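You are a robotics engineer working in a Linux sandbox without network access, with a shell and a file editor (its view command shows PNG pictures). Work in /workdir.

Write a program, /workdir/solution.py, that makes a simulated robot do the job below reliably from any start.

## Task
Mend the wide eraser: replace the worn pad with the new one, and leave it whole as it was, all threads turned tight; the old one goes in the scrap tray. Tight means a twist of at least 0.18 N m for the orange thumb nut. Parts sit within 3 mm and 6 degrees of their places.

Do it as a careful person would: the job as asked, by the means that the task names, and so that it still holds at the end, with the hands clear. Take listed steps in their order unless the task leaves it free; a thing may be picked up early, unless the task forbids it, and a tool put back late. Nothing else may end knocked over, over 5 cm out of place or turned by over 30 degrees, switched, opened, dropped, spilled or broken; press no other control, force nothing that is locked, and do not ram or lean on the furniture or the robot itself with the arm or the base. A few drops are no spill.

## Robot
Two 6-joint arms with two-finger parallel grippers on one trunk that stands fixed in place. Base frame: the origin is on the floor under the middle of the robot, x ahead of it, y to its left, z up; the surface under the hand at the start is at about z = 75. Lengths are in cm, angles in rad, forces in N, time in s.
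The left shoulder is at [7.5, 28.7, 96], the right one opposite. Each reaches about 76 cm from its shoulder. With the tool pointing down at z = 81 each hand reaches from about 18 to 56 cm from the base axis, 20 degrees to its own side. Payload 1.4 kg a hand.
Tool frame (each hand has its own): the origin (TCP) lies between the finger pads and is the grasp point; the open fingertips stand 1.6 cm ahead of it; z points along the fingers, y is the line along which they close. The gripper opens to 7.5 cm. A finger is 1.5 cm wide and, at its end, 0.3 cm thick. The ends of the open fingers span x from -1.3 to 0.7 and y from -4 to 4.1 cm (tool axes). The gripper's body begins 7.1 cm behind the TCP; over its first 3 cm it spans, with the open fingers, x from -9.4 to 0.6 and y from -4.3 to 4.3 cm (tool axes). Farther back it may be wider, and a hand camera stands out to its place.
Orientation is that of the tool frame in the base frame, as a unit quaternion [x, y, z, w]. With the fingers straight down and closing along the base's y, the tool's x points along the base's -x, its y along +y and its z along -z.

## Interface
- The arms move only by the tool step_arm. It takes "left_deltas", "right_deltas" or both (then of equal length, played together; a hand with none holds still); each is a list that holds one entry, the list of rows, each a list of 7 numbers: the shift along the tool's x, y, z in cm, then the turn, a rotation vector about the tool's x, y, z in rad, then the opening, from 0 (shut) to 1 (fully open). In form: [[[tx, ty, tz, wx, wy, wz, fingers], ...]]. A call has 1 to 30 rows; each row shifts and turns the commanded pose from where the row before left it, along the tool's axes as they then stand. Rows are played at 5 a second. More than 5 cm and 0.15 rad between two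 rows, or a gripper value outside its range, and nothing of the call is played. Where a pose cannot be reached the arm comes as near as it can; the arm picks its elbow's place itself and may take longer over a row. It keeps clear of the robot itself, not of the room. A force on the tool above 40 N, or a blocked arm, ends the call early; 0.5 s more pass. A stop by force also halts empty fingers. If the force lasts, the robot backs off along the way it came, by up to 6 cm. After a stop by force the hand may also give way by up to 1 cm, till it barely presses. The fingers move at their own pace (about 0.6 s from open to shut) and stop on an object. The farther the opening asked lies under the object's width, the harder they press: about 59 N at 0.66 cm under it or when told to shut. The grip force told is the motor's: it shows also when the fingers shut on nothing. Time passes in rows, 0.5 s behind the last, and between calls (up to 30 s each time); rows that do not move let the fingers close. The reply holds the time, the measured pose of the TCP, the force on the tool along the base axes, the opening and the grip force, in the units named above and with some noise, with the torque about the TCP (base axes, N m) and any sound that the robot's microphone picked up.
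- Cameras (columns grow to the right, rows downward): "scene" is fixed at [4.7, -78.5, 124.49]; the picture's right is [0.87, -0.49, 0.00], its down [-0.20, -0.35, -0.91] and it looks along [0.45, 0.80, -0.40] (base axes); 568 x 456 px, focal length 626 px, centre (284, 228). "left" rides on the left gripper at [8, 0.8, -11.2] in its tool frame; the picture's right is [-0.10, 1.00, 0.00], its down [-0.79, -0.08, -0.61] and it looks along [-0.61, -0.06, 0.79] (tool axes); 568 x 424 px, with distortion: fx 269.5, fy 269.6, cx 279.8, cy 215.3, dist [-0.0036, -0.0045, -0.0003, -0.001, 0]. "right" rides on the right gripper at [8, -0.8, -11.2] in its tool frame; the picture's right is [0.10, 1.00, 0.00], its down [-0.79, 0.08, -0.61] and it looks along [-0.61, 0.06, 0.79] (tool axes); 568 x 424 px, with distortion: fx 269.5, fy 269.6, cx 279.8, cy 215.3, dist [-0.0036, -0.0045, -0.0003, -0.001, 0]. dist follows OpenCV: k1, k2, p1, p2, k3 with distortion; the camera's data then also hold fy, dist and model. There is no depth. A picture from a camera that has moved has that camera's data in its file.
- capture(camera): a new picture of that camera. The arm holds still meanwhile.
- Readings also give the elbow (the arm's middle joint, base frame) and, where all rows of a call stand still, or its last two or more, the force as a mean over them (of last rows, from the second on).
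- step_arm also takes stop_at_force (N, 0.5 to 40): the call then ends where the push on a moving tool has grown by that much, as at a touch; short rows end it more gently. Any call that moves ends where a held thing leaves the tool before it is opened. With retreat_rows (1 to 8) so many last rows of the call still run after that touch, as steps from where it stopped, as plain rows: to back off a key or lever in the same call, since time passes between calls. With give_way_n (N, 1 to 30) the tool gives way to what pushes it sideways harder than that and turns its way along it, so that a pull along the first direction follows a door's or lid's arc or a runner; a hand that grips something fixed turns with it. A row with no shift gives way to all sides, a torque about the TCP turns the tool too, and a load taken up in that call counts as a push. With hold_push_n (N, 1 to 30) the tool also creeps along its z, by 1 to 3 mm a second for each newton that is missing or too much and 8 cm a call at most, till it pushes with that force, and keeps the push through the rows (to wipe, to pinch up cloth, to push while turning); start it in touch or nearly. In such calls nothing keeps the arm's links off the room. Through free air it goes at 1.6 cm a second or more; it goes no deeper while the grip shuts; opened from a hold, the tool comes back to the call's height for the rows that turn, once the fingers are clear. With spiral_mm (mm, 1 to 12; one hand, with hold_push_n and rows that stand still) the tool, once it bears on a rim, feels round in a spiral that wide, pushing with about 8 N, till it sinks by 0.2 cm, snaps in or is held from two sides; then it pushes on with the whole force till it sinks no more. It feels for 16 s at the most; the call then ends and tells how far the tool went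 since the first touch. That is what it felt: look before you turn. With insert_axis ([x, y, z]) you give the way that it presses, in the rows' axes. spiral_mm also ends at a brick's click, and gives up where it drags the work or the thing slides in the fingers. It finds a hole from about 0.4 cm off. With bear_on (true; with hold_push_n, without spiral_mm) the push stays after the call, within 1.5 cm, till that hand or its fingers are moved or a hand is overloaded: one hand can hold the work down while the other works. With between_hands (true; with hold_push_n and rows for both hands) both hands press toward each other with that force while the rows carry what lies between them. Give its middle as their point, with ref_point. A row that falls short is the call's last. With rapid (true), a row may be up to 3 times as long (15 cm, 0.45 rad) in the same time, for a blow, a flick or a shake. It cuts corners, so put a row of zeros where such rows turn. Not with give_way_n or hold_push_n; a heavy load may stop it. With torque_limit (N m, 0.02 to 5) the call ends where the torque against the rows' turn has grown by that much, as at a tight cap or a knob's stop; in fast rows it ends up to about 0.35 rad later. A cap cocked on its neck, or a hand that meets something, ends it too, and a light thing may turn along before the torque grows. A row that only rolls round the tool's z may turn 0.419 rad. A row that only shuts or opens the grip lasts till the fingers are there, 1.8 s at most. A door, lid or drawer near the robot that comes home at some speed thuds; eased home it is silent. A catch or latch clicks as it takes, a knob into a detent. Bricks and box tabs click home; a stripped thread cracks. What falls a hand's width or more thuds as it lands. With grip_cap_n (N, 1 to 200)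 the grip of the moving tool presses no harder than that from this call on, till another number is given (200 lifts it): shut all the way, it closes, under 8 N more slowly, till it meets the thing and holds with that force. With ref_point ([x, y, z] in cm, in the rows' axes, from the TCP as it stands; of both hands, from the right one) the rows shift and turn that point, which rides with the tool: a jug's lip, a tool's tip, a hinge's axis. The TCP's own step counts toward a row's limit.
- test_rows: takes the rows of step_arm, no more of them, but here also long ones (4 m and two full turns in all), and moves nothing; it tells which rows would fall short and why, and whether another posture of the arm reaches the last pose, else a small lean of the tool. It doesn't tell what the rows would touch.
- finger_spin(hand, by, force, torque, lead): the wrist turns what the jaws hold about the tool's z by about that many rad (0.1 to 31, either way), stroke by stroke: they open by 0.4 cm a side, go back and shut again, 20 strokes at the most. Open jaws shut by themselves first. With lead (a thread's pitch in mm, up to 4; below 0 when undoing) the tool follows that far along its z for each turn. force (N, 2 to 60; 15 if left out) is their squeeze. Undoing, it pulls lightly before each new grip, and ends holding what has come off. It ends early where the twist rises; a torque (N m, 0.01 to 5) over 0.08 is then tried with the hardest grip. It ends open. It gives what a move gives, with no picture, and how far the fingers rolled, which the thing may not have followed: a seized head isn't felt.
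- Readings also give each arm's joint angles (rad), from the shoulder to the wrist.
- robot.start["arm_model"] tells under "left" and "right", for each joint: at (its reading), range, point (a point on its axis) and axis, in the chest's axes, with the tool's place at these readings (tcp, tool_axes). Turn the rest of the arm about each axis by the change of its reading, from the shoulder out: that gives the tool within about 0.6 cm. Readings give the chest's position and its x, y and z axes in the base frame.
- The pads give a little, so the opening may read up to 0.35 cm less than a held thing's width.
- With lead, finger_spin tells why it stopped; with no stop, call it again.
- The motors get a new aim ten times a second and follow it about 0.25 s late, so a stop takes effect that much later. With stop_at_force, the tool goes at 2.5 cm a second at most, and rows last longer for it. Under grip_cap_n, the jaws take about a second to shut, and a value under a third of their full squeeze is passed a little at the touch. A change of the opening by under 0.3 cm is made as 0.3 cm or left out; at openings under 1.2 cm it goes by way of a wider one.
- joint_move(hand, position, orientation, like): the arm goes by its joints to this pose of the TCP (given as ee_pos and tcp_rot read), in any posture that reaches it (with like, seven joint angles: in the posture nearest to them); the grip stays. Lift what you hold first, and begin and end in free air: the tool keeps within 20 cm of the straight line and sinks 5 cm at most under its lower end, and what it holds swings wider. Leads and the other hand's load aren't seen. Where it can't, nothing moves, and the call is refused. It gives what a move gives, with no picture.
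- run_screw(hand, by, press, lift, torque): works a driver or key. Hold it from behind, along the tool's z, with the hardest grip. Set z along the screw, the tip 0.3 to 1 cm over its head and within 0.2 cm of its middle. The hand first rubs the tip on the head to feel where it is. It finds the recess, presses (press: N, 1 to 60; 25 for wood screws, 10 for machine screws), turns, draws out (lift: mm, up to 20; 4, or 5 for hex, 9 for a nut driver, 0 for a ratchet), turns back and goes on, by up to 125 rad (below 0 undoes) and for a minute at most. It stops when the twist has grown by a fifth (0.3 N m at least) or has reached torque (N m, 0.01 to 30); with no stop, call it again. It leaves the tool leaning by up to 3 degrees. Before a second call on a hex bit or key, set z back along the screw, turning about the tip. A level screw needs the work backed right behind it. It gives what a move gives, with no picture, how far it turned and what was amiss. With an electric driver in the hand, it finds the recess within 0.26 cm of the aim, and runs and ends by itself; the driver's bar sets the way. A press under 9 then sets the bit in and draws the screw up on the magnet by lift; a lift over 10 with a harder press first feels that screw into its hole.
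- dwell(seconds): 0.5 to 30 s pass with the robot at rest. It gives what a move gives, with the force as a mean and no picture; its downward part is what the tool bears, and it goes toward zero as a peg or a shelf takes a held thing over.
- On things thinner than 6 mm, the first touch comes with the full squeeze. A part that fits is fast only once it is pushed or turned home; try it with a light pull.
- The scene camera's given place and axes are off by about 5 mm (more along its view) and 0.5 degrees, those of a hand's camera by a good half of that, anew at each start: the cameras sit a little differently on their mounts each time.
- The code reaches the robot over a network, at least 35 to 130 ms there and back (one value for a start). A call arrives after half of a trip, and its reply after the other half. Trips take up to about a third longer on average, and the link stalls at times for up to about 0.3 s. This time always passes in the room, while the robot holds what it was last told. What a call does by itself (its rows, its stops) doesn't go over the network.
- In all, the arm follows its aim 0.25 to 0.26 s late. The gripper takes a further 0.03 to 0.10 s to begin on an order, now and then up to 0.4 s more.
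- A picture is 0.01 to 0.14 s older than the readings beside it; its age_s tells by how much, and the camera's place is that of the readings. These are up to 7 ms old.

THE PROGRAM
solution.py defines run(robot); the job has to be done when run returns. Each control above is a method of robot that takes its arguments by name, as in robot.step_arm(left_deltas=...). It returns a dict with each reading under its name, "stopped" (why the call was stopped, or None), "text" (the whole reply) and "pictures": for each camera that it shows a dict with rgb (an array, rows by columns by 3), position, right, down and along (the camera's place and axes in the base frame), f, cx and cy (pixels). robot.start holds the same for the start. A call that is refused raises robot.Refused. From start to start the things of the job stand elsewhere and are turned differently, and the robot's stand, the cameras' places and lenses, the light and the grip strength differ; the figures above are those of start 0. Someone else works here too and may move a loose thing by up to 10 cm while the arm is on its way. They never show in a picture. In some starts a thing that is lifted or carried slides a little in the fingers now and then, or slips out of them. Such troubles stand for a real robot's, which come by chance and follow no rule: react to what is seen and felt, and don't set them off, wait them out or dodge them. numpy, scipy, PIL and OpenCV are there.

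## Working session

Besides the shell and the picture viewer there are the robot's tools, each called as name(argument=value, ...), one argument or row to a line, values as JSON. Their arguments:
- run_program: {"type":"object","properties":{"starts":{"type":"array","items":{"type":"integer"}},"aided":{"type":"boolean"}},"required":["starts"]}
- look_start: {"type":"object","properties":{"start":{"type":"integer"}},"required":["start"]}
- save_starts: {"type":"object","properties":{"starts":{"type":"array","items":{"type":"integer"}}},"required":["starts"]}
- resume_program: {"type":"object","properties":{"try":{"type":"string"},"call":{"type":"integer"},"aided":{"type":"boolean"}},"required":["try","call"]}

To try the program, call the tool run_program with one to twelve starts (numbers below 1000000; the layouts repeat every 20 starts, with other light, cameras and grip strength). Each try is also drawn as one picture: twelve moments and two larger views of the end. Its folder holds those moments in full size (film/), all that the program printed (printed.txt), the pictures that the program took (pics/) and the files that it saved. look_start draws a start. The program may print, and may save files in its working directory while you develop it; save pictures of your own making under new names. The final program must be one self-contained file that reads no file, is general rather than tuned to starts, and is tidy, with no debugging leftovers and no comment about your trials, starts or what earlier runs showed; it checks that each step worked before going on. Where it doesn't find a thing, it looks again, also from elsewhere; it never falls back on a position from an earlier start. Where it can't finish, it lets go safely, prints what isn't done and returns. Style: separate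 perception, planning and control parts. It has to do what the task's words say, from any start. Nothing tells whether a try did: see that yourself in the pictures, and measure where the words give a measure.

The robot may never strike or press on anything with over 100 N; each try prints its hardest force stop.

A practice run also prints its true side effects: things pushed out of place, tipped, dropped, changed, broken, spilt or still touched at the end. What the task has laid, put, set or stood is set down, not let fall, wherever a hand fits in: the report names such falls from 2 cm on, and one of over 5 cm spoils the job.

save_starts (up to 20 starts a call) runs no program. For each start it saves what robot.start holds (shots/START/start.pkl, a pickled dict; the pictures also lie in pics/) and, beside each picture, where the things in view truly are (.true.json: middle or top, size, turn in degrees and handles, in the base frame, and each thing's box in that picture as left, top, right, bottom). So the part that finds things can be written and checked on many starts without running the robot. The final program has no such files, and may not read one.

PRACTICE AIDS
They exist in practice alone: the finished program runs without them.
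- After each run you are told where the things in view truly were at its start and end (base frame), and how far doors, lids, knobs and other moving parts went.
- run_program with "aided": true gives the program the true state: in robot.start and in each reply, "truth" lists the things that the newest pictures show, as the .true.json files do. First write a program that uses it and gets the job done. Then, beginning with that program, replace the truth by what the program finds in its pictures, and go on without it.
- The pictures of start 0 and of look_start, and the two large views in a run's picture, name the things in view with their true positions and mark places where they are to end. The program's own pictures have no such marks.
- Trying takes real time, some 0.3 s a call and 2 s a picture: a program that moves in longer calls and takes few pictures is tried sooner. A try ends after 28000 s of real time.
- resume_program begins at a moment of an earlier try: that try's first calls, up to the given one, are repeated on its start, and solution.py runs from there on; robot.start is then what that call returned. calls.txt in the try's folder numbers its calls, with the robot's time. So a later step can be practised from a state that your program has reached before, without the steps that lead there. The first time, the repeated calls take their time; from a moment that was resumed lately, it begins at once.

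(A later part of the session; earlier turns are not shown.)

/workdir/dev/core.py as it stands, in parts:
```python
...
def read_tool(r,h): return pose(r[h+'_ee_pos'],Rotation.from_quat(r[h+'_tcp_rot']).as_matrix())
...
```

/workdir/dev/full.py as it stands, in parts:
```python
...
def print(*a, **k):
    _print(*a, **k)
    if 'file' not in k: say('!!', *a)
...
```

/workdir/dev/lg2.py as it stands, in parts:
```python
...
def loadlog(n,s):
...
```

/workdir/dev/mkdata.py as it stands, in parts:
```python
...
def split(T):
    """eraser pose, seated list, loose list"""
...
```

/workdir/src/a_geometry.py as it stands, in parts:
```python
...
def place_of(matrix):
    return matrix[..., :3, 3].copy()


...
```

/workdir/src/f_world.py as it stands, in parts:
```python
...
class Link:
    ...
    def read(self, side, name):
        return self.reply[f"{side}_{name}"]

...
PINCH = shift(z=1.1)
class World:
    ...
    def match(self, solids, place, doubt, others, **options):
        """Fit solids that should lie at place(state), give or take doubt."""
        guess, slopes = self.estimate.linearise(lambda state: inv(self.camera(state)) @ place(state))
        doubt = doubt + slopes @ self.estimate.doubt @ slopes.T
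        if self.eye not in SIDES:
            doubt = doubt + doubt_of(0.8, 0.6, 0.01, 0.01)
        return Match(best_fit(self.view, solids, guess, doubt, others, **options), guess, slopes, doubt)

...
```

run_program(
  starts=[40,48,49,50,51,56,57,55,41,53,58,59],
  aided=true,
)

```text
start 40: the program ran to its end; ended at 1017 s after 618 calls; force stops 0; side effects: none; picture: runs/023_start40/film.png
truly, at the start (base frame, cm): wide eraser body middle [48.4, -2.6, 78.8], turned -91.0 degrees; outer felt pad middle [48.5, 2.1, 79.6], turned -91.0 degrees; new pad middle [39.1, 27.4, 77.4], turned 36.0 degrees; outer felt pad middle [48.3, -7.3, 79.6], turned -91.0 degrees; pad frame middle [48.4, -2.6, 78.9], turned -91.0 degrees; thick brass washer middle [48.5, 7.4, 79.7], turned -91.0 degrees; thick brass washer middle [48.3, -12.6, 79.7], turned -91.0 degrees; orange thumb nut middle [48.5, 7.4, 80.8], turned -91.0 degrees; orange thumb nut middle [48.3, -12.6, 80.8], turned -91.0 degrees; worn pad middle [48.4, -2.6, 79.6], turned -91.0 degrees; scrap tray top [44.2, -29.8, 76.3], turned -85.0 degrees; mending board middle [39.0, -3.2, 75.4], turned -85.0 degrees; scrap tray middle [44.2, -29.8, 77.4], turned -85.0 degrees; eraser leaflet middle [66.3, 18.4, 88.3], turned -85.0 degrees
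truly, at the end (base frame, cm): wide eraser body middle [48.4, -2.9, 78.8], turned -88.0 degrees; outer felt pad middle [48.2, 1.7, 79.6], turned -88.0 degrees; new pad middle [48.4, -2.9, 79.6], turned -88.0 degrees; outer felt pad middle [48.6, -7.6, 79.6], turned -88.0 degrees; pad frame middle [48.4, -3.0, 78.9], turned -88.0 degrees; thick brass washer middle [48.0, 7.1, 79.7], turned -88.0 degrees; thick brass washer middle [48.8, -12.9, 79.7], turned -87.0 degrees; orange thumb nut middle [48.1, 7.1, 80.8], turned -15.0 degrees; orange thumb nut middle [48.8, -12.9, 80.8], turned 0.0 degrees; worn pad middle [44.6, -29.8, 77.8], turned -176.0 degrees; scrap tray middle [44.2, -29.8, 77.4], turned -85.0 degrees; small whiteboard middle [54.8, 55.7, 75.4], turned -82.0 degrees
The eraser is mended.

start 48: the program ran to its end; ended at 337 s after 177 calls; force stops 0; side effects: none; picture: runs/023_start48/film.png
truly, at the start (base frame, cm): wide eraser body middle [48.6, -7.8, 78.8], turned -77.0 degrees; outer felt pad middle [47.5, -3.2, 79.6], turned -77.0 degrees; new pad middle [36.4, 21.0, 77.4], turned -156.0 degrees; outer felt pad middle [49.7, -12.4, 79.6], turned -77.0 degrees; pad frame middle [48.6, -7.8, 78.9], turned -77.0 degrees; thick brass washer middle [46.3, 2.0, 79.7], turned -77.0 degrees; thick brass washer middle [50.9, -17.5, 79.7], turned -77.0 degrees; orange thumb nut middle [46.3, 2.0, 80.8], turned -77.0 degrees; orange thumb nut middle [50.9, -17.5, 80.8], turned -77.0 degrees; worn pad middle [48.6, -7.8, 79.6], turned -77.0 degrees; scrap tray top [44.0, -34.0, 76.3], turned -90.0 degrees; scrap tray middle [44.0, -34.0, 77.4], turned -90.0 degrees; mending board middle [41.0, -6.9, 75.4], turned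 -90.0 degrees; small whiteboard middle [62.6, 49.3, 75.4], turned -87.0 degrees
truly, at the end (base frame, cm): wide eraser body middle [48.4, -8.3, 78.8], turned -72.0 degrees; outer felt pad middle [47.0, -3.9, 79.6], turned -72.0 degrees; new pad middle [36.4, 21.0, 77.4], turned -156.0 degrees; outer felt pad middle [49.8, -12.8, 79.6], turned -72.0 degrees; pad frame middle [48.4, -8.3, 78.9], turned -72.0 degrees; thick brass washer middle [45.4, 1.2, 79.7], turned -72.0 degrees; thick brass washer middle [51.4, -17.9, 79.7], turned -72.0 degrees; orange thumb nut middle [39.6, 5.9, 76.6], turned 78.0 degrees; orange thumb nut middle [35.3, -19.7, 76.6], turned -36.0 degrees; worn pad middle [48.4, -8.3, 79.6], turned -72.0 degrees; scrap tray top [44.0, -33.9, 76.3], turned -90.0 degrees; mending board middle [41.0, -6.9, 75.4], turned -90.0 degrees; scrap tray middle [44.0, -33.9, 77.4], turned -90.0 degrees
 2 * tilt
           ~~~~~~~~~~~~~~~~~~~~~~~~~~~~~~~~~~~~~~~~~~~~~~~~~~~~~~~~~~~~~~~~~~~~~~~~~~~~~~~^^
    return umr_minimum(a, axis, None, out, keepdims, initial, where)
ValueError: zero-size array to reduction operation minimum which has no identity

start 49: the program ran to its end; ended at 1676 s after 1124 calls; force stops 0; side effects: none; picture: runs/023_start49/film.png
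truly, at the start (base frame, cm): wide eraser body middle [47.2, -6.1, 78.8], turned -128.0 degrees; outer felt pad middle [50.1, -2.4, 79.6], turned -128.0 degrees; new pad middle [61.8, 19.7, 77.4], turned -87.0 degrees; outer felt pad middle [44.3, -9.8, 79.6], turned -128.0 degrees; pad frame middle [47.2, -6.1, 78.9], turned -128.0 degrees; thick brass washer middle [53.4, 1.8, 79.7], turned -128.0 degrees; thick brass washer middle [41.1, -14.0, 79.7], turned -128.0 degrees; orange thumb nut middle [53.4, 1.8, 80.8], turned -128.0 degrees; orange thumb nut middle [41.1, -14.0, 80.8], turned -128.0 degrees; worn pad middle [47.2, -6.1, 79.6], turned -128.0 degrees; scrap tray top [45.7, -34.3, 76.3], turned -98.0 degrees; scrap tray middle [45.7, -34.3, 77.4], turned -98.0 degrees; mending board middle [46.7, -7.2, 75.4], turned -98.0 degrees
truly, at the end (base frame, cm): wide eraser body middle [47.3, -6.4, 78.8], turned -128.0 degrees; outer felt pad middle [50.2, -2.7, 79.6], turned -128.0 degrees; new pad middle [47.3, -6.4, 79.6], turned -128.0 degrees; outer felt pad middle [44.4, -10.1, 79.6], turned -129.0 degrees; pad frame middle [47.3, -6.4, 78.9], turned -128.0 degrees; thick brass washer middle [53.5, 1.5, 79.7], turned -133.0 degrees; thick brass washer middle [41.1, -14.3, 79.7], turned -128.0 degrees; orange thumb nut middle [53.5, 1.4, 80.8], turned -117.0 degrees; orange thumb nut middle [41.1, -14.3, 80.8], turned -53.0 degrees; worn pad middle [46.1, -34.4, 77.8], turned 171.0 degrees; scrap tray top [45.7, -34.3, 76.3], turned -98.0 degrees; scrap tray middle [45.7, -34.3, 77.4], turned -98.0 degrees
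While trying to seat the new pad: the new pad did not go into its seat.
While trying to put on the second nut: a thing lies elsewhere than was planned for.
While trying to put on the second nut: the nut did not go into its seat.
The eraser is mended.

start 50: the program ran to its end; ended at 1163 s after 767 calls; force stops 0; side effects: none; picture: runs/023_start50/film.png
truly, at the start (base frame, cm): wide eraser body middle [44.7, 8.5, 78.8], turned -54.0 degrees; outer felt pad middle [41.9, 12.3, 79.6], turned -54.0 degrees; new pad middle [35.7, 39.3, 77.4], turned -103.0 degrees; outer felt pad middle [47.5, 4.7, 79.6], turned -54.0 degrees; pad frame middle [44.7, 8.5, 78.9], turned -54.0 degrees; thick brass washer middle [38.7, 16.6, 79.7], turned -54.0 degrees; thick brass washer middle [50.6, 0.5, 79.7], turned -54.0 degrees; orange thumb nut middle [38.7, 16.6, 80.8], turned -54.0 degrees; orange thumb nut middle [50.6, 0.5, 80.8], turned -54.0 degrees; worn pad middle [44.7, 8.5, 79.6], turned -54.0 degrees; scrap tray top [46.1, -15.0, 76.3], turned -85.0 degrees; mending board middle [40.7, 11.6, 75.4], turned -85.0 degrees; scrap tray middle [46.1, -15.0, 77.4], turned -85.0 degrees; eraser leaflet middle [68.0, 23.3, 88.3], turned -85.0 degrees
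truly, at the end (base frame, cm): wide eraser body middle [45.1, 9.5, 78.8], turned -31.0 degrees; outer felt pad middle [41.1, 11.9, 79.6], turned -31.0 degrees; new pad middle [45.1, 9.5, 79.6], turned 149.0 degrees; outer felt pad middle [49.1, 7.1, 79.6], turned -31.0 degrees; pad frame middle [45.1, 9.5, 78.9], turned -31.0 degrees; thick brass washer middle [36.5, 14.6, 79.7], turned -30.0 degrees; thick brass washer middle [53.7, 4.4, 79.7], turned -45.0 degrees; orange thumb nut middle [36.5, 14.6, 80.8], turned 16.0 degrees; orange thumb nut middle [53.7, 4.3, 80.8], turned 25.0 degrees; worn pad middle [46.7, -15.5, 77.8], turned -55.0 degrees; scrap tray top [46.1, -15.2, 76.3], turned -85.0 degrees; mending board middle [40.7, 11.6, 75.4], turned -85.0 degrees; scrap tray middle [46.1, -15.2, 77.4], turned -85.0 degrees
The eraser is mended.

start 51: the program ran to its end; ended at 1134 s after 758 calls; force stops 0; side effects: none; picture: runs/023_start51/film.png
truly, at the start (base frame, cm): wide eraser body middle [51.5, -15.9, 78.8], turned -95.0 degrees; outer felt pad middle [51.9, -11.3, 79.6], turned -95.0 degrees; new pad middle [43.8, 4.0, 77.4], turned -54.0 degrees; outer felt pad middle [51.0, -20.6, 79.6], turned -95.0 degrees; pad frame middle [51.5, -15.9, 78.9], turned -95.0 degrees; thick brass washer middle [52.4, -6.0, 79.7], turned -95.0 degrees; thick brass washer middle [50.5, -25.9, 79.7], turned -95.0 degrees; orange thumb nut middle [52.4, -6.0, 80.8], turned -95.0 degrees; orange thumb nut middle [50.5, -25.9, 80.8], turned -95.0 degrees; worn pad middle [51.5, -15.9, 79.6], turned -95.0 degrees; scrap tray top [40.6, -41.5, 76.3], turned -104.0 degrees; scrap tray middle [40.6, -41.5, 77.4], turned -104.0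 degrees; mending board middle [44.0, -14.5, 75.4], turned -104.0 degrees
truly, at the end (base frame, cm): wide eraser body middle [52.4, -16.5, 78.8], turned -96.0 degrees; outer felt pad middle [52.9, -11.9, 79.6], turned -96.0 degrees; new pad middle [52.4, -16.5, 79.6], turned -96.0 degrees; outer felt pad middle [51.9, -21.2, 79.6], turned -96.0 degrees; pad frame middle [52.4, -16.5, 78.9], turned -96.0 degrees; thick brass washer middle [53.4, -6.6, 79.7], turned -105.0 degrees; thick brass washer middle [51.2, -26.5, 79.7], turned -35.0 degrees; orange thumb nut middle [53.5, -6.6, 80.8], turned -3.0 degrees; orange thumb nut middle [51.2, -26.4, 80.8], turned 66.0 degrees; worn pad middle [40.8, -41.7, 77.8], turned -44.0 degrees; scrap tray top [40.6, -41.5, 76.3], turned -104.0 degrees; scrap tray middle [40.6, -41.5, 77.4], turned -104.0 degrees; mending board middle [44.0, -14.5, 75.4], turned -104.0 degrees
The eraser is mended.

start 56: the program ran to its end; ended at 1003 s after 647 calls; force stops 0; side effects: none; picture: runs/023_start56/film.png
truly, at the start (base frame, cm): wide eraser body middle [27.9, 20.2, 78.8], turned -39.0 degrees; outer felt pad middle [24.3, 23.1, 79.6], turned -39.0 degrees; new pad middle [32.5, 41.1, 77.4], turned 69.0 degrees; outer felt pad middle [31.6, 17.2, 79.6], turned -39.0 degrees; pad frame middle [27.9, 20.2, 78.9], turned -39.0 degrees; thick brass washer middle [20.1, 26.5, 79.7], turned -39.0 degrees; thick brass washer middle [35.7, 13.9, 79.7], turned -39.0 degrees; orange thumb nut middle [20.1, 26.5, 80.8], turned -39.0 degrees; orange thumb nut middle [35.7, 13.9, 80.8], turned -39.0 degrees; worn pad middle [27.9, 20.2, 79.6], turned -39.0 degrees; scrap tray top [38.8, 1.0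, 76.3], turned 13.0 degrees; scrap tray middle [38.8, 1.0, 77.4], turned 13.0 degrees; mending board middle [31.2, 10.8, 75.4], turned -78.0 degrees; eraser leaflet middle [57.9, 23.9, 88.3], turned -76.0 degrees; small whiteboard middle [38.6, 67.8, 75.4], turned -75.0 degrees
truly, at the end (base frame, cm): wide eraser body middle [26.9, 18.6, 78.8], turned -44.0 degrees; outer felt pad middle [23.5, 21.9, 79.6], turned -44.0 degrees; new pad middle [26.9, 18.6, 79.6], turned -43.0 degrees; outer felt pad middle [30.3, 15.4, 79.6], turned -43.0 degrees; pad frame middle [27.0, 18.6, 78.9], turned -44.0 degrees; thick brass washer middle [19.7, 25.6, 79.7], turned -63.0 degrees; thick brass washer middle [34.2, 11.7, 79.7], turned -44.0 degrees; orange thumb nut middle [19.7, 25.6, 80.8], turned 63.0 degrees; orange thumb nut middle [34.1, 11.7, 80.8], turned 31.0 degrees; worn pad middle [38.9, 1.0, 77.8], turned -47.0 degrees; scrap tray top [38.8, 1.0, 76.3], turned 13.0 degrees; mending board middle [31.2, 10.8, 75.4], turned -78.0 degrees; small whiteboard middle [38.6, 67.8, 75.4], turned -75.0 degrees; eraser leaflet middle [57.9, 23.9, 88.3], turned -76.0 degrees
The eraser is mended.

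start 57: the program ran to its end; ended at 914 s after 603 calls; force stops 0; side effects: none; picture: runs/023_start57/film.png
truly, at the start (base frame, cm): wide eraser body middle [39.9, 11.5, 78.8], turned -46.0 degrees; outer felt pad middle [36.6, 14.9, 79.6], turned -46.0 degrees; new pad middle [36.3, 29.7, 77.4], turned 123.0 degrees; outer felt pad middle [43.1, 8.1, 79.6], turned -46.0 degrees; pad frame middle [39.9, 11.5, 78.9], turned -46.0 degrees; thick brass washer middle [32.9, 18.7, 79.7], turned -46.0 degrees; thick brass washer middle [46.8, 4.3, 79.7], turned -46.0 degrees; orange thumb nut middle [32.9, 18.7, 80.8], turned -46.0 degrees; orange thumb nut middle [46.8, 4.3, 80.8], turned -46.0 degrees; worn pad middle [39.9, 11.5, 79.6], turned -46.0 degrees; scrap tray top [50.2, -14.2, 76.3], turned -75.0 degrees; mending board middle [40.5, 11.2, 75.4], turned -75.0 degrees; scrap tray middle [50.2, -14.2, 77.4], turned -75.0 degrees; eraser leaflet middle [67.4, 33.1, 88.3], turned -83.0 degrees
truly, at the end (base frame, cm): wide eraser body middle [39.5, 11.1, 78.8], turned -46.0 degrees; outer felt pad middle [36.3, 14.4, 79.6], turned -46.0 degrees; new pad middle [39.5, 11.0, 79.6], turned 134.0 degrees; outer felt pad middle [42.7, 7.6, 79.6], turned -46.0 degrees; pad frame middle [39.5, 11.0, 78.9], turned -46.0 degrees; thick brass washer middle [32.6, 18.3, 79.7], turned -46.0 degrees; thick brass washer middle [46.4, 3.8, 79.7], turned -46.0 degrees; orange thumb nut middle [32.6, 18.3, 80.8], turned 41.0 degrees; orange thumb nut middle [46.4, 3.8, 80.8], turned 89.0 degrees; worn pad middle [50.4, -14.1, 77.8], turned 14.0 degrees; scrap tray top [50.2, -14.2, 76.3], turned -75.0 degrees; mending board middle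 [40.5, 11.2, 75.4], turned -75.0 degrees; scrap tray middle [50.2, -14.2, 77.4], turned -75.0 degrees; small whiteboard middle [45.7, 68.3, 75.4], turned -72.0 degrees
The eraser is mended.

start 55: the program ran to its end; ended at 396 s after 202 calls; force stops 0; side effects: none; picture: runs/023_start55/film.png
truly, at the start (base frame, cm): wide eraser body middle [40.3, -6.2, 78.8], turned -36.0 degrees; outer felt pad middle [36.5, -3.4, 79.6], turned -36.0 degrees; new pad middle [40.2, 13.0, 77.4], turned -88.0 degrees; outer felt pad middle [44.1, -9.0, 79.6], turned -36.0 degrees; pad frame middle [40.3, -6.2, 78.9], turned -36.0 degrees; thick brass washer middle [32.2, -0.3, 79.7], turned -36.0 degrees; thick brass washer middle [48.3, -12.2, 79.7], turned -36.0 degrees; orange thumb nut middle [32.2, -0.3, 80.8], turned -36.0 degrees; orange thumb nut middle [48.3, -12.2, 80.8], turned -36.0 degrees; worn pad middle [40.3, -6.2, 79.6], turned -36.0 degrees; scrap tray top [47.6, -25.9, 76.3], turned -77.0 degrees; mending board middle [38.7, -0.2, 75.4], turned -77.0 degrees; scrap tray middle [47.6, -25.9, 77.4], turned -77.0 degrees
truly, at the end (base frame, cm): wide eraser body middle [40.2, -6.5, 78.8], turned -37.0 degrees; outer felt pad middle [36.5, -3.7, 79.6], turned -37.0 degrees; new pad middle [40.2, 13.0, 77.4], turned -88.0 degrees; outer felt pad middle [44.0, -9.2, 79.6], turned -37.0 degrees; pad frame middle [40.2, -6.4, 78.9], turned -36.0 degrees; thick brass washer middle [32.1, -0.5, 79.7], turned -36.0 degrees; thick brass washer middle [48.5, -9.7, 79.7], turned 30.0 degrees; orange thumb nut middle [28.0, 5.8, 76.6], turned 60.0 degrees; orange thumb nut middle [38.7, -14.3, 76.6], turned 35.0 degrees; worn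 pad middle [40.2, -6.4, 79.6], turned -37.0 degrees; scrap tray top [47.6, -25.9, 76.3], turned -77.0 degrees; scrap tray middle [47.6, -25.9, 77.4], turned -77.0 degrees; small whiteboard middle [47.7, 57.8, 75.4], turned -75.0 degrees
While trying to take off the second washer: the washer slipped out of the fingers.
While trying to take off the second washer: the washer slipped out of the fingers.
While trying to take off the second washer: no hand can bring the washer to its place.
While trying to take off the second washer: no hand can bring the washer to its place.
While trying to take off the second washer: no hand can bring the washer to its place.
While trying to take off the second washer: no hand can bring the washer to its place.
While trying to take off the second washer: no hand can bring the washer to its place.
Not done: take off the second washer; take off the first washer; take off the frame; put the worn pad in the scrap tray; seat the new pad; check the outer pads; put on the frame; put on the first washer; put on the second washer; put on the second nut; tighten the second nut; put on the first nut; tighten the first nut; check the mended eraser

start 41: the program ran to its end; ended at 1049 s after 655 calls; force stops 0; side effects: none; picture: runs/023_start41/film.png
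truly, at the start (base frame, cm): wide eraser body middle [28.6, -10.1, 78.8], turned -102.0 degrees; outer felt pad middle [29.6, -5.5, 79.6], turned -102.0 degrees; new pad middle [37.0, 8.2, 77.4], turned 112.0 degrees; outer felt pad middle [27.7, -14.7, 79.6], turned -102.0 degrees; pad frame middle [28.6, -10.1, 78.9], turned -102.0 degrees; thick brass washer middle [30.7, -0.3, 79.7], turned -102.0 degrees; thick brass washer middle [26.6, -19.9, 79.7], turned -102.0 degrees; orange thumb nut middle [30.7, -0.3, 80.8], turned -102.0 degrees; orange thumb nut middle [26.6, -19.9, 80.8], turned -102.0 degrees; worn pad middle [28.6, -10.1, 79.6], turned -102.0 degrees; scrap tray top [26.5, -37.0, 76.3], turned -132.0 degrees; scrap tray middle [26.5, -37.0, 77.4], turned -132.0 degrees; mending board middle [28.4, -17.1, 75.4], turned -125.0 degrees; eraser leaflet middle [63.8, -26.6, 88.3], turned -141.0 degrees; folded paper middle [50.0, -55.2, 75.1], its own corners [[47.0, -48.5, 75.0], [42.8, -54.3, 75.2], [52.7, -61.8, 75.2], [57.1, -55.6, 75.0]], 39% lying open
truly, at the end (base frame, cm): wide eraser body middle [27.3, -10.2, 78.8], turned -107.0 degrees; outer felt pad middle [28.6, -5.7, 79.6], turned -107.0 degrees; new pad middle [27.3, -10.2, 79.6], turned 73.0 degrees; outer felt pad middle [25.9, -14.7, 79.6], turned -107.0 degrees; pad frame middle [27.2, -10.2, 78.9], turned -108.0 degrees; thick brass washer middle [30.2, -0.7, 79.7], turned 43.0 degrees; thick brass washer middle [24.2, -19.8, 79.7], turned -77.0 degrees; orange thumb nut middle [30.3, -0.7, 80.8], turned -36.0 degrees; orange thumb nut middle [24.3, -19.8, 80.8], turned -52.0 degrees; worn pad middle [26.7, -37.0, 77.8], turned -162.0 degrees; scrap tray top [26.5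, -37.0, 76.3], turned -132.0 degrees; scrap tray middle [26.5, -37.0, 77.4], turned -132.0 degrees; mending board middle [28.4, -17.1, 75.4], turned -125.0 degrees; folded paper middle [50.0, -55.2, 75.1], its own corners [[47.0, -48.5, 75.0], [42.8, -54.3, 75.2], [52.7, -61.8, 75.2], [57.1, -55.6, 75.0]], 39% lying open
While trying to take off the second washer: the washer slipped out of the fingers.
The eraser is mended.

start 53: the program ran to its end; ended at 972 s after 588 calls; force stops 0; side effects: none; picture: runs/023_start53/film.png
truly, at the start (base frame, cm): wide eraser body middle [35.3, 10.1, 78.8], turned -81.0 degrees; outer felt pad middle [34.6, 14.8, 79.6], turned -81.0 degrees; new pad middle [43.9, 9.5, 77.4], turned 74.0 degrees; outer felt pad middle [36.0, 5.5, 79.6], turned -81.0 degrees; pad frame middle [35.3, 10.1, 78.9], turned -81.0 degrees; thick brass washer middle [33.8, 20.0, 79.7], turned -81.0 degrees; thick brass washer middle [36.8, 0.2, 79.7], turned -81.0 degrees; orange thumb nut middle [33.8, 20.0, 80.8], turned -81.0 degrees; orange thumb nut middle [36.8, 0.2, 80.8], turned -81.0 degrees; worn pad middle [35.3, 10.1, 79.6], turned -81.0 degrees; scrap tray top [43.4, -21.7, 76.3], turned -80.0 degrees; mending board middle [35.8, 4.3, 75.4], turned -80.0 degrees; scrap tray middle [43.4, -21.7, 77.4], turned -80.0 degrees; eraser leaflet middle [63.6, 22.7, 88.3], turned -75.0 degrees
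truly, at the end (base frame, cm): wide eraser body middle [35.1, 9.5, 78.8], turned -80.0 degrees; outer felt pad middle [34.3, 14.1, 79.6], turned -80.0 degrees; new pad middle [35.2, 9.5, 79.6], turned -80.0 degrees; outer felt pad middle [35.9, 4.9, 79.6], turned -80.0 degrees; pad frame middle [35.1, 9.5, 78.9], turned -81.0 degrees; thick brass washer middle [33.5, 19.4, 79.7], turned -95.0 degrees; thick brass washer middle [36.9, -0.4, 79.7], turned -80.0 degrees; orange thumb nut middle [33.5, 19.4, 80.8], turned -6.0 degrees; orange thumb nut middle [36.8, -0.3, 80.8], turned -22.0 degrees; worn pad middle [44.8, -21.4, 77.8], turned -170.0 degrees; scrap tray top [43.4, -21.8, 76.3], turned -80.0 degrees; scrap tray middle [43.4, -21.8, 77.4], turned -80.0 degrees; mending board middle [35.8, 4.3, 75.4], turned -80.0 degrees
The eraser is mended.

start 58: the program ran to its end; ended at 976 s after 629 calls; force stops 0; side effects: none; picture: runs/023_start58/film.png
truly, at the start (base frame, cm): wide eraser body middle [40.9, 6.4, 78.8], turned -66.0 degrees; outer felt pad middle [39.0, 10.7, 79.6], turned -66.0 degrees; new pad middle [48.5, 24.1, 77.4], turned 138.0 degrees; outer felt pad middle [42.8, 2.1, 79.6], turned -66.0 degrees; pad frame middle [40.9, 6.4, 78.9], turned -66.0 degrees; thick brass washer middle [36.9, 15.5, 79.7], turned -66.0 degrees; thick brass washer middle [44.9, -2.8, 79.7], turned -66.0 degrees; orange thumb nut middle [36.9, 15.5, 80.8], turned -66.0 degrees; orange thumb nut middle [44.9, -2.8, 80.8], turned -66.0 degrees; worn pad middle [40.9, 6.4, 79.6], turned -66.0 degrees; scrap tray top [46.5, -14.6, 76.3], turned -79.0 degrees; scrap tray middle [46.5, -14.6, 77.4], turned -79.0 degrees;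 mending board middle [38.5, 11.3, 75.4], turned -79.0 degrees; small whiteboard middle [47.4, 68.0, 75.4], turned -76.0 degrees
truly, at the end (base frame, cm): wide eraser body middle [40.3, 5.4, 78.8], turned -64.0 degrees; outer felt pad middle [38.3, 9.6, 79.6], turned -64.0 degrees; new pad middle [40.3, 5.4, 79.6], turned 116.0 degrees; outer felt pad middle [42.3, 1.1, 79.6], turned -64.0 degrees; pad frame middle [40.3, 5.3, 78.9], turned -64.0 degrees; thick brass washer middle [36.0, 14.3, 79.7], turned -80.0 degrees; thick brass washer middle [44.7, -3.7, 79.7], turned -65.0 degrees; orange thumb nut middle [36.0, 14.4, 80.8], turned -12.0 degrees; orange thumb nut middle [44.6, -3.7, 80.8], turned 40.0 degrees; worn pad middle [46.7, -14.5, 77.8], turned 11.0 degrees; scrap tray top [46.5, -14.6, 76.3], turned -79.0 degrees; mending board middle [38.5, 11.3, 75.4], turned -79.0 degrees; scrap tray middle [46.5, -14.6, 77.4], turned -79.0 degrees
The eraser is mended.

start 59: the program ran to its end; ended at 936 s after 577 calls; force stops 0; side effects: none; picture: runs/023_start59/film.png
truly, at the start (base frame, cm): wide eraser body middle [44.6, 14.1, 78.8], turned -103.0 degrees; outer felt pad middle [45.7, 18.7, 79.6], turned -103.0 degrees; new pad middle [29.5, 26.4, 77.4], turned -142.0 degrees; outer felt pad middle [43.5, 9.6, 79.6], turned -103.0 degrees; pad frame middle [44.6, 14.1, 78.9], turned -103.0 degrees; thick brass washer middle [46.9, 23.9, 79.7], turned -103.0 degrees; thick brass washer middle [42.3, 4.4, 79.7], turned -103.0 degrees; orange thumb nut middle [46.9, 23.9, 80.8], turned -103.0 degrees; orange thumb nut middle [42.3, 4.4, 80.8], turned -103.0 degrees; worn pad middle [44.6, 14.1, 79.6], turned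 -103.0 degrees; scrap tray top [48.6, -8.4, 76.3], turned 168.0 degrees; mending board middle [41.5, 6.5, 75.4], turned -79.0 degrees; scrap tray middle [48.6, -8.4, 77.4], turned 168.0 degrees; eraser leaflet middle [67.9, 23.2, 88.3], turned -79.0 degrees
truly, at the end (base frame, cm): wide eraser body middle [43.2, 14.5, 78.8], turned -106.0 degrees; outer felt pad middle [44.5, 19.1, 79.6], turned -106.0 degrees; new pad middle [43.3, 14.6, 79.6], turned -106.0 degrees; outer felt pad middle [42.0, 10.0, 79.6], turned -106.0 degrees; pad frame middle [43.3, 14.6, 78.9], turned -106.0 degrees; thick brass washer middle [46.0, 24.2, 79.7], turned -122.0 degrees; thick brass washer middle [40.6, 4.9, 79.7], turned -105.0 degrees; orange thumb nut middle [45.9, 24.2, 80.8], turned -31.0 degrees; orange thumb nut middle [40.5, 4.9, 80.8], turned -101.0 degrees; worn pad middle [48.7, -8.7, 77.8], turned -41.0 degrees; scrap tray top [48.6, -8.5, 76.3], turned 168.0 degrees; mending board middle [41.5, 6.5, 75.4], turned -79.0 degrees
The eraser is mended.
```

```bash
cd /workdir/runs; tail -32 023_start48/log.txt | grep -v "^    \^\|^    ~" | cut -c1-220 | head -16; echo; grep -A45 "take off the second washer" 023_start55/log.txt | cut -c1-200 | head -30; echo;  grep -A14 "== .*take off the second washer" 023_start41/log.txt | cut -c1-200
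```

```text
  #173 t332 look right True E 48.49 -7.84 -72.1 true ([48.4, -8.3], -72.0) 0.64/56 cpu 0.1
     held right est [ 35.45 -19.26] rel [  6.85 -15.93   1.44] yaw -59.6 tilt 0.5 true [35.4, -19.6] yaw -36.0 tilt 1 z 1.4 rel [  6.73 -15.86]
   #174 crept miss [-0.11 -0.03  0.35] F [-1.7, 0.1, 2.0]
  #177 t337 look right True E 48.48 -7.84 -72.0 true ([48.4, -8.3], -72.0) 0.63/82 cpu 0.1
   follow nut True 0.63/82 0.89/80 | board est [ 35.36 -19.35] rel [  6.88 -16.04   0.  ] yaw -60.0 tilt 0.0 true [35.3, -19.7] yaw -36.0 tilt 0 z 0.0 rel [  6.79 -15.98]
 put board est [ 35.36 -19.35] rel [  6.88 -16.04   0.  ] yaw -60.0 tilt 0.0 true [35.3, -19.7] yaw -36.0 tilt 0 z 0.0 rel [  6.79 -15.98]
== #177 t337 take off the second washer
Traceback (most recent call last):
  File "solution.py", line 2341, in run
    try: Job(robot).run()
         ~~~~~~~~~~~~~~^^
  File "solution.py", line 2113, in run
    while steps and self.persist(*steps[0]):
                    ~~~~~~~~~~~~^^^^^^^^^^^
  File "solution.py", line 2308, in g
    r = f(s, *a, **k)

== #161 t323 take off the second washer
 pick washer right tilt 0.17 hd 0.15 goal [50.64 -4.18 75.9 ]
  #165 t328 look right True E 40.62 -6.24 -36.4 true ([40.3, -6.4], -36.0) 0.70/372 cpu 0.1
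  #167 t330 look right True E 40.63 -6.23 -36.4 true ([40.3, -6.4], -36.0) 0.70/338 cpu 0.1
  #169 t333 look right True E 40.65 -6.22 -36.5 true ([40.3, -6.4], -36.0) 0.64/252 cpu 0.1
     held right est [ 48.76 -12.21] rel [10.08  0.01  3.34] yaw -0.1 tilt 0.3 true [48.5, -12.4] yaw -37.0 tilt 0 z 3.4 rel [10.16 -0.03]
  #170 step_arm: stopped in row 7 (right hand): the held thing left the tool; the commanded pose is now the measured one
   LOSE washer right est [ 48.63 -12.19] rel [ 9.97 -0.06  5.25] yaw 0.0 tilt 0.7 true [48.3, -12.4] yaw -36.0 tilt 0 z 3.4 rel [10.   -0.15]
!! While trying to take off the second washer: the washer slipped out of the fingers.
 find washer
  #174 t340 look right True E 40.65 -6.30 -36.6 true ([40.3, -6.5], -36.0) 0.69/588 cpu 0.1
   follow washer True 0.15/70 0.12/69 0.82/67 | board est [ 48.61 -12.34] rel [10.   -0.11  3.52] yaw 0.1 tilt 1.6 true [48.3, -12.4] yaw -36.0 tilt 0 z 3.4 rel [ 9.94 -0.07]
 pick washer right tilt 0.00 hd 2.24 goal [50.61 -4.34 75.9 ]
  #178 t346 look right True E 40.64 -6.31 -36.6 true ([40.3, -6.5], -36.0) 0.57/230 cpu 0.2
   follow washer True 0.57/230 0.81/65 | board est [ 48.61 -12.32] rel [ 9.97 -0.08  3.34] yaw 0.1 tilt 0.6 true [48.3, -12.4] yaw -36.0 tilt 0 z 3.4 rel [ 9.94 -0.07]
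  #183 t354 look right True E 40.65 -6.29 -36.6 true ([40.3, -6.5], -36.0) 0.55/196 0.55/196 cpu 0.7
   follow washer True 0.55/196 0.55/196 0.78/50 | board est [ 48.6  -12.29] rel [ 9.95 -0.08  3.35] yaw 0.1 tilt 2.2 true [48.3, -12.4] yaw -36.0 tilt 0 z 3.4 rel [ 9.94 -0.07]
  #188 t362 look right True E 40.63 -6.28 -36.6 true ([40.3, -6.5], -36.0) 0.49/189 0.49/189 cpu 0.7
   follow washer True 0.49/189 0.49/189 0.87/44 | board est [ 48.55 -12.25] rel [ 9.91 -0.07  3.37] yaw 0.1 tilt 2.2 true [48.3, -12.4] yaw -37.0 tilt 0 z 3.4 rel [ 9.94 -0.07]
  #193 t369 look right True E 40.63 -6.24 -36.6 true ([40.3, -6.4], -36.0) 0.51/190 0.51/189 cpu 0.8
   follow washer True 0.51/190 0.51/189 0.85/45 | board est [ 48.55 -12.2 ] rel [ 9.91 -0.06  3.38] yaw 0.1 tilt 2.1 true [48.3, -12.4] yaw -37.0 tilt 0 z 3.4 rel [10.   -0.15]
  #195 t372 look right True E 40.57 -6.23 -36.5 true ([40.3, -6.4], -36.0) 0.43/196 0.43/196 cpu 0.9
     held right est [ 48.51 -12.31] rel [10.   -0.16  3.34] yaw -0.1 tilt 2.1 true [48.2, -12.4] yaw -36.0 tilt 0 z 3.4 rel [ 9.92 -0.21]
   #196 crept miss [-0.34 -0.09 -1.23] F [-1.0, -0.8, 0.2]
  #197 t376 look right True E 40.54 -6.29 -36.6 true ([40.2, -6.5], -37.0) 0.46/176 0.46/176 cpu 0.9
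     held right est [ 48.15 -12.42] rel [ 9.76 -0.39  5.77] yaw -0.0 tilt 1.6 true [47.8, -12.5] yaw -36.0 tilt 1 z 5.8 rel [ 9.68 -0.22]
 picked o 2.06 right est [ 48.15 -12.42] rel [ 9.76 -0.39  5.77] yaw -0.0 tilt 1.6 true [47.8, -12.5] yaw -36.0 tilt 1 z 5.8 rel [ 9.68 -0.22]
  #198 step_arm: stopped in row 15 (right hand): the held thing left the tool; the commanded pose is now the measured one
   LOSE washer right est [48.8  -8.99] rel [8.25 2.75 5.88] yaw 77.5 tilt 0.2 true [48.5, -9.7] yaw 30.0 tilt 0 z 3.4 rel [8.55 2.44]
!! While trying to take off the second washer: the washer slipped out of the fingers.

== #156 t292 take off the second washer
 pick washer left tilt 0.00 hd -0.46 goal [44.35  6.38 75.9 ]
  #161 t302 look left True E 28.42 -9.48 78.9 true ([28.6, -9.9], -101.0) 0.82/298 cpu 0.1
  #165 t308 look left True E 28.41 -9.48 78.9 true ([28.6, -9.9], -101.0) 0.76/219 cpu 0.1
  #167 t311 look left True E 28.37 -9.55 78.8 true ([28.6, -9.9], -101.0) 0.70/161 cpu 0.1
     held left est [30.32  0.27] rel [10.01 -0.02  3.42] yaw -0.3 tilt 0.5 true [30.5, 0.0] yaw -101.0 tilt 0 z 3.4 rel [10.08  0.02]
  #168 step_arm: stopped in row 13 (left hand): the held thing left the tool; the commanded pose is now the measured one
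   LOSE washer left est [30.21  0.38] rel [10.1   0.12  6.8 ] yaw -0.4 tilt 0.2 true [30.4, -0.1] yaw -100.0 tilt 0 z 3.4 rel [9.96 0.1 ]
!! While trying to take off the second washer: the washer slipped out of the fingers.
 find washer
  #172 t323 look right True E 28.43 -9.52 78.8 true ([28.6, -9.9], -101.0) 0.79/289 cpu 0.1
   follow washer True 0.53/65 0.39/68 0.81/55 | board est [30.43  0.33] rel [10.05 -0.06  3.3 ] yaw -0.3 tilt 3.6 true [30.4, -0.1] yaw -100.0 tilt 0 z 3.4 rel [9.96 0.1 ]
 pick washer left tilt 0.17 hd -0.46 goal [44.43  6.33 75.9 ]
  #178 t335 look left True E 28.43 -9.54 78.9 true ([28.6, -9.9], -101.0) 0.72/308 cpu 0.1
   follow washer True 0.72/308 0.85/63 | board est [30.37  0.24] rel [ 9.94 -0.    3.36] yaw -0.4 tilt 1.4 true [30.4, -0.1] yaw -100.0 tilt 0 z 3.4 rel [9.96 0.1 ]
```

```bash
cd /workdir/dev; cat u4.py; ./py u4.py 23 55 166 199 | cut -c1-200; grep -A16 "#198 step_arm" /workdir/runs/023_start55/log.txt | cut -c1-200 | sed -n 4,7p; grep -h "left the tool" /workdir/runs/0{17,18,19,20,21}_*/log.txt -A1 | cut -c1-200
```

```text
from lg2 import *
n,s,a,b=map(int,sys.argv[1:5]);L,S=loadlog(n,s)
for i in range(a,b+1):
    r=L[i][2]
    if L[i][0]=='step_arm':
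        k=[k for k in L[i][1] if k.endswith('deltas')][0];h=k.split('_')[0];rows=np.array(L[i][1][k][0])
        print(i,h[0],len(rows),r[h+'_ee_pos'],np.round(np.delete(r[h+'_joint angles'],2),2),'o',r[h+'_opening'],'F',r[h+'_wrist_force'],'sum',rows[:,:3].sum(0).round(2))
166 r 10 [48.45, -12.24, 81.15] [0.39 0.86 1.26 0.84 1.61 0.22] o 4.25 F [-0.3, -0.6, -0.1] sum [0.72 0.01 4.38]
168 r 1 [48.52, -12.19, 81.05] [0.39 0.86 1.27 0.83 1.61 0.22] o 2.06 F [0.2, 0.2, 0.3] sum [0. 0. 0.]
170 r 13 [48.4, -12.17, 82.96] [0.39 0.84 1.23 0.9  1.61 0.22] o 0.96 F [-0.5, -0.7, -0.8] sum [-0.72 -0.01 -3.57]
172 r 1 [48.4, -12.2, 83.0] [0.39 0.84 1.23 0.9  1.61 0.22] o 2.78 F [0.0, -0.5, -0.2] sum [0. 0. 0.]
173 r 16 [48.43, -12.12, 86.78] [ 0.46  0.96  0.86  1.31  1.57 -0.75] o 7.49 F [-0.8, -0.2, -0.1] sum [-0.52 -0.04 -3.84]
177 r 23 [48.32, -12.4, 85.64] [0.3  0.89 1.04 1.22 1.55 1.17] o 4.3 F [-3.2, -1.4, -0.4] sum [ 0.13 -0.19  1.31]
179 r 11 [48.49, -12.38, 80.94] [0.31 0.91 1.2  1.02 1.58 1.18] o 4.3 F [-0.4, 0.0, 1.2] sum [-0.03 -0.03  4.76]
180 r 5 [48.46, -12.4, 80.93] [0.31 0.91 1.19 1.03 1.58 1.18] o 4.3 F [-3.1, -0.9, 0.7] sum [ 0.03 -0.08  0.06]
181 r 5 [48.47, -12.4, 80.91] [0.31 0.91 1.19 1.03 1.58 1.19] o 4.3 F [-2.2, -1.0, 1.3] sum [ 0.03 -0.06  0.06]
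182 r 5 [48.47, -12.39, 80.94] [0.31 0.91 1.18 1.03 1.58 1.19] o 4.3 F [0.0, 0.1, 1.5] sum [ 0.03 -0.06  0.05]
184 r 5 [48.39, -12.28, 80.96] [0.31 0.88 1.24 0.98 1.59 1.19] o 4.3 F [1.1, -0.4, 2.3] sum [ 0.17 -0.02  0.05]
185 r 5 [48.38, -12.27, 80.97] [0.32 0.88 1.25 0.97 1.6  1.2 ] o 4.3 F [1.2, 0.5, 3.3] sum [ 0.04 -0.05  0.06]
186 r 5 [48.32, -12.28, 80.96] [0.32 0.87 1.25 0.97 1.6  1.19] o 4.3 F [-1.7, -1.4, 2.3] sum [ 0.03 -0.05  0.07]
187 r 5 [48.28, -12.26, 80.98] [0.32 0.87 1.25 0.97 1.6  1.19] o 4.3 F [-1.0, -0.1, 1.1] sum [ 0.02 -0.02  0.06]
189 r 5 [48.29, -12.24, 80.96] [0.32 0.88 1.25 0.97 1.6  1.19] o 4.3 F [-4.1, -2.0, 0.6] sum [ 0.1  -0.03  0.07]
190 r 5 [48.31, -12.21, 81.0] [0.32 0.88 1.25 0.97 1.6  1.19] o 4.3 F [1.9, 1.5, 2.7] sum [ 0.04 -0.03  0.06]
191 r 5 [48.29, -12.19, 80.96] [0.32 0.88 1.25 0.97 1.6  1.2 ] o 4.3 F [0.3, -1.7, 3.5] sum [ 0.04 -0.05  0.08]
192 r 5 [48.29, -12.19, 80.95] [0.32 0.87 1.25 0.97 1.6  1.2 ] o 4.3 F [1.5, -0.4, 3.7] sum [ 0.02 -0.05  0.06]
194 r 1 [48.15, -12.22, 80.92] [0.32 0.88 1.25 0.97 1.59 1.2 ] o 2.06 F [-1.4, -1.7, 2.6] sum [0. 0. 0.]
196 r 13 [47.8, -12.32, 83.41] [0.32 0.85 1.19 1.08 1.59 1.2 ] o 2.06 F [-1.0, -0.8, 0.2] sum [-0.09 -0.01 -3.75]
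198 r 30 [48.47, -8.92, 83.52] [ 0.46  1.18  0.57  1.38  1.57 -0.01] o 0.0 F [0.4, 0.2, -0.4] sum [-3.41  3.48  5.62]
 find washer
  #201 t386 look right True E 40.57 -6.30 -36.7 true ([40.2, -6.5], -37.0) 0.46/293 0.47/293 0.47/293 0.24/415 0.47/293 cpu 2.4
   follow washer True 0.84/70 0.08/67 0.85/71 | board est [48.87 -9.68] rel [8.68 2.25 3.27] yaw 77.7 tilt 6.3 true [48.5, -9.7] yaw 30.0 tilt 0 z 3.4 rel [8.55 2.44]
!! While trying to take off the second washer: no hand can bring the washer to its place.grep: /workdir/runs/017_*/log.txt: No such file or directory
grep: /workdir/runs/018_*/log.txt: No such file or directory
```

```bash
cd /workdir/dev; grep  "left the tool" /workdir/runs/0{19,20,21}_*/log.txt -A1 | cut -c15-200; grep -l "left the tool\|slipped" /workdir/runs/01[0-8]_*/printed.txt; cat > u10.py <<'EOF'
from lg2 import *
# slide of the held thing: true z minus reading z through a hold
for a in sys.argv[1:]:
    n,s=map(int,a.split(','));txt=open('/workdir/runs/%03d_start%d/log.txt'%(n,s)).read().split('\n');L,S=loadlog(n,s);out=[];cur=None
    for k,l in enumerate(txt):
        if l.startswith(' pick '): cur=[l.split()[1]];out.append(cur)
        m=re.match(r'     held (\w+).* z ([\d.]+)',l)
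        if m and cur:
            i=int(re.search(r'#(\d+)',txt[k-1])[1]);cur.append(float(m[2])-place_of(read_tool(L[i][2],m[1])@PINCH)[2])
    print(a,' '.join('%s %.1f'%(c[0],min(np.array(c[1:])-c[1])) for c in out if len(c)>2))
EOF
./py u10.py 23,41 23,55 23,49 23,40 23,50 23,51 23,53 23,56 23,57 23,58 23,59
```

```text
Traceback (most recent call last):
  File "/workdir/dev/u10.py", line 9, in <module>
    i=int(re.search(r'#(\d+)',txt[k-1])[1]);cur.append(float(m[2])-place_of(read_tool(L[i][2],m[1])@PINCH)[2])
                                                                            ~~~~~~~~~^^^^^^^^^^^^^^
  File "/workdir/dev/core.py", line 7, in read_tool
    def read_tool(r,h): return pose(r[h+'_ee_pos'],Rotation.from_quat(r[h+'_tcp_rot']).as_matrix())
                                    ~^^^^^^^^^^^^^
KeyError: 'right_ee_pos'
```

```bash
cd /workdir/dev; sed -i "s/read_tool(L\[i\]\[2\],m\[1\])/read_tool(S[('after',i)][0]['reply'],m[1])/" u10.py; ./py u10.py 23,41 23,55 23,49 23,40 23,50 23,51 23,53 23,56 23,57 23,58 23,59; grep -l "slipped" /workdir/runs/*/printed.txt; ls /workdir/runs | cut -c1-3 | uniq -c | tr '\n' ' '; grep -B3 -A3 "!!" /workdir/runs/023_start49/log.txt | cut -c1-190 | head -24
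```

```text
23,41 nut -0.1 nut -0.2 washer 0.0 washer -0.0 frame -0.2 worn -0.1 new -0.5 frame -0.1 washer -0.1 washer -0.1 nut -0.1 nut -0.1
23,55 nut -0.0 nut 0.0 washer -0.1
23,49 nut -0.1 nut -0.0 washer 0.0 washer -0.1 frame -0.2 worn -0.1 new -0.1 new -0.6 frame -0.3 washer -0.1 washer -0.2 nut -1.4 nut -0.1
23,40 nut -0.0 nut -0.0 washer 0.0 washer -0.1 frame -0.3 worn -0.0 new -0.2 frame -0.2 washer -0.1 washer -0.3 nut -0.1 nut -0.0
23,50 nut -0.1 nut -0.0 washer -0.2 washer -0.1 frame -0.2 worn -0.4 new -0.1 frame -0.2 washer -0.1 washer -0.1 nut -0.3 nut -0.0
23,51 nut -0.3 nut -0.3 washer -0.5 washer -0.1 frame -0.2 worn -0.3 new -0.2 frame -0.4 washer -0.5 washer -0.3 nut -0.1 nut -0.1
23,53 nut -0.1 nut -0.1 washer 0.0 washer -0.1 frame -0.3 worn -0.0 new -0.3 frame -0.2 washer -0.0 washer -0.3 nut -0.0 nut -0.0
23,56 nut -0.2 nut -0.0 washer -0.2 washer -0.0 frame -0.1 worn -0.5 new -0.5 frame -0.1 washer -0.3 washer -0.1 nut -0.1 nut -0.1
23,57 nut -0.1 nut -0.1 washer -0.0 washer -0.1 frame -0.2 worn -0.2 new -0.2 frame -0.2 washer -0.1 washer -0.1 nut -0.1 nut -0.1
23,58 nut -0.0 nut 0.0 washer -0.1 washer -0.0 frame -0.2 worn -0.1 new -0.2 frame -0.2 washer -0.1 washer -0.1 nut -0.2 nut -0.1
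23,59 nut -0.0 nut -0.1 washer -0.0 washer -0.1 frame -0.2 worn -0.1 new -0.1 frame -0.1 washer -0.1 washer -0.1 nut -0.0 nut -0.0
/workdir/runs/022_start12/printed.txt
/workdir/runs/022_start3/printed.txt
/workdir/runs/022_start4/printed.txt
/workdir/runs/022_start5/printed.txt
/workdir/runs/022_start6/printed.txt
/workdir/runs/022_start7/printed.txt
/workdir/runs/023_start41/printed.txt
/workdir/runs/023_start55/printed.txt
      1 002       1 003       1 004       1 005       1 006       1 007       1 008       4 009       3 010       4 011       1 012       4 013       4 014       4 015       6 016       4 018       8 019       8 020      10 021       6 022      12 023    #488 crept miss [-0.04  0.03 -0.24] F [0.2, -0.7, -1.2]
  #489 t732 look right True E 47.29 -6.06 54.0 true ([47.0, -6.2], -126.0) 0.71/282 cpu 0.3
     held right est [47.35 -5.92] rel [0.15 0.03 3.12] yaw 0.2 tilt 3.1 true [47.1, -6.0] yaw -125.0 tilt 3 z 2.9 rel [0.22 0.04]
!! While trying to seat the new pad: the new pad did not go into its seat.
  #493 t736 look right True E 47.33 -6.11 54.1 true ([47.0, -6.2], -126.0) 0.69/251 cpu 0.1
     held right est [47.33 -5.89] rel [0.18 0.13 7.5 ] yaw -0.1 tilt 0.6 true [47.1, -6.0] yaw -126.0 tilt 1 z 7.4 rel [0.22 0.04]
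  #495 t738 look right True E 47.34 -6.13 54.1 true ([47.0, -6.2], -126.0) 0.70/256 cpu 0.1
--
 picked o 2.46 left est [57.21  7.95] rel [17.13  0.3   1.34] yaw 0.3 tilt 0.5 true [56.9, 8.0] yaw -31.0 tilt 1 z 1.4 rel [17.25  0.42]
  #628 t915 look left True E 47.36 -6.07 54.1 true ([47.1, -6.2], -126.0) 0.71/343 cpu 0.2
     held left est [52.68  2.04] rel [9.69 0.46 7.06] yaw 16.6 tilt 29.4 true [53.0, 1.9] yaw -16.0 tilt 0 z 7.3 rel [10.02 -0.01]
!! While trying to put on the second nut: a thing lies elsewhere than was planned for.
  #632 t920 look left True E 47.37 -6.09 54.1 true ([47.1, -6.2], -126.0) 0.60/520 cpu 0.4
     held left est [53.02  2.06] rel [9.91 0.2  7.01] yaw -30.1 tilt 0.5 true [52.8, 2.1] yaw -63.0 tilt 29 z 6.8 rel [10.07  0.27]
  #635 t923 look left True E 47.33 -6.10 54.1 true ([47.1, -6.2], -126.0) 0.59/507 cpu 0.4
--
   #748 crept miss [-0.07  0.07 -0.3 ] F [0.0, -0.3, -0.7]
  #749 t1073 look left True E 47.87 -6.52 51.0 true ([47.7, -6.5], -129.0) 0.59/502 cpu 0.4
     held left est [54.25  1.61] rel [10.34  0.16  6.25] yaw -29.3 tilt 1.4 true [54.0, 1.8] yaw -67.0 tilt 29 z 6.1 rel [10.42  0.33]
!! While trying to put on the second nut: the nut did not go into its seat.
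  #753 t1079 look left True E 47.90 -6.42 51.0 true ([47.7, -6.5], -129.0) 0.43/199 0.43/202 0.10/521 0.12/534 0.08/475 cpu 3.0
     held left est [54.24  1.25] rel [ 9.96 -0.1   7.27] yaw 45.1 tilt 0.5 true [54.0, 1.1] yaw 8.0 tilt 27 z 7.1 rel [ 9.87 -0.11]
  #758 t1088 look left True E 47.88 -6.41 51.0 true ([47.7, -6.5], -129.0) 0.46/215 0.46/215 0.11/513 0.14/553 0.08/388 cpu 2.8
--
```

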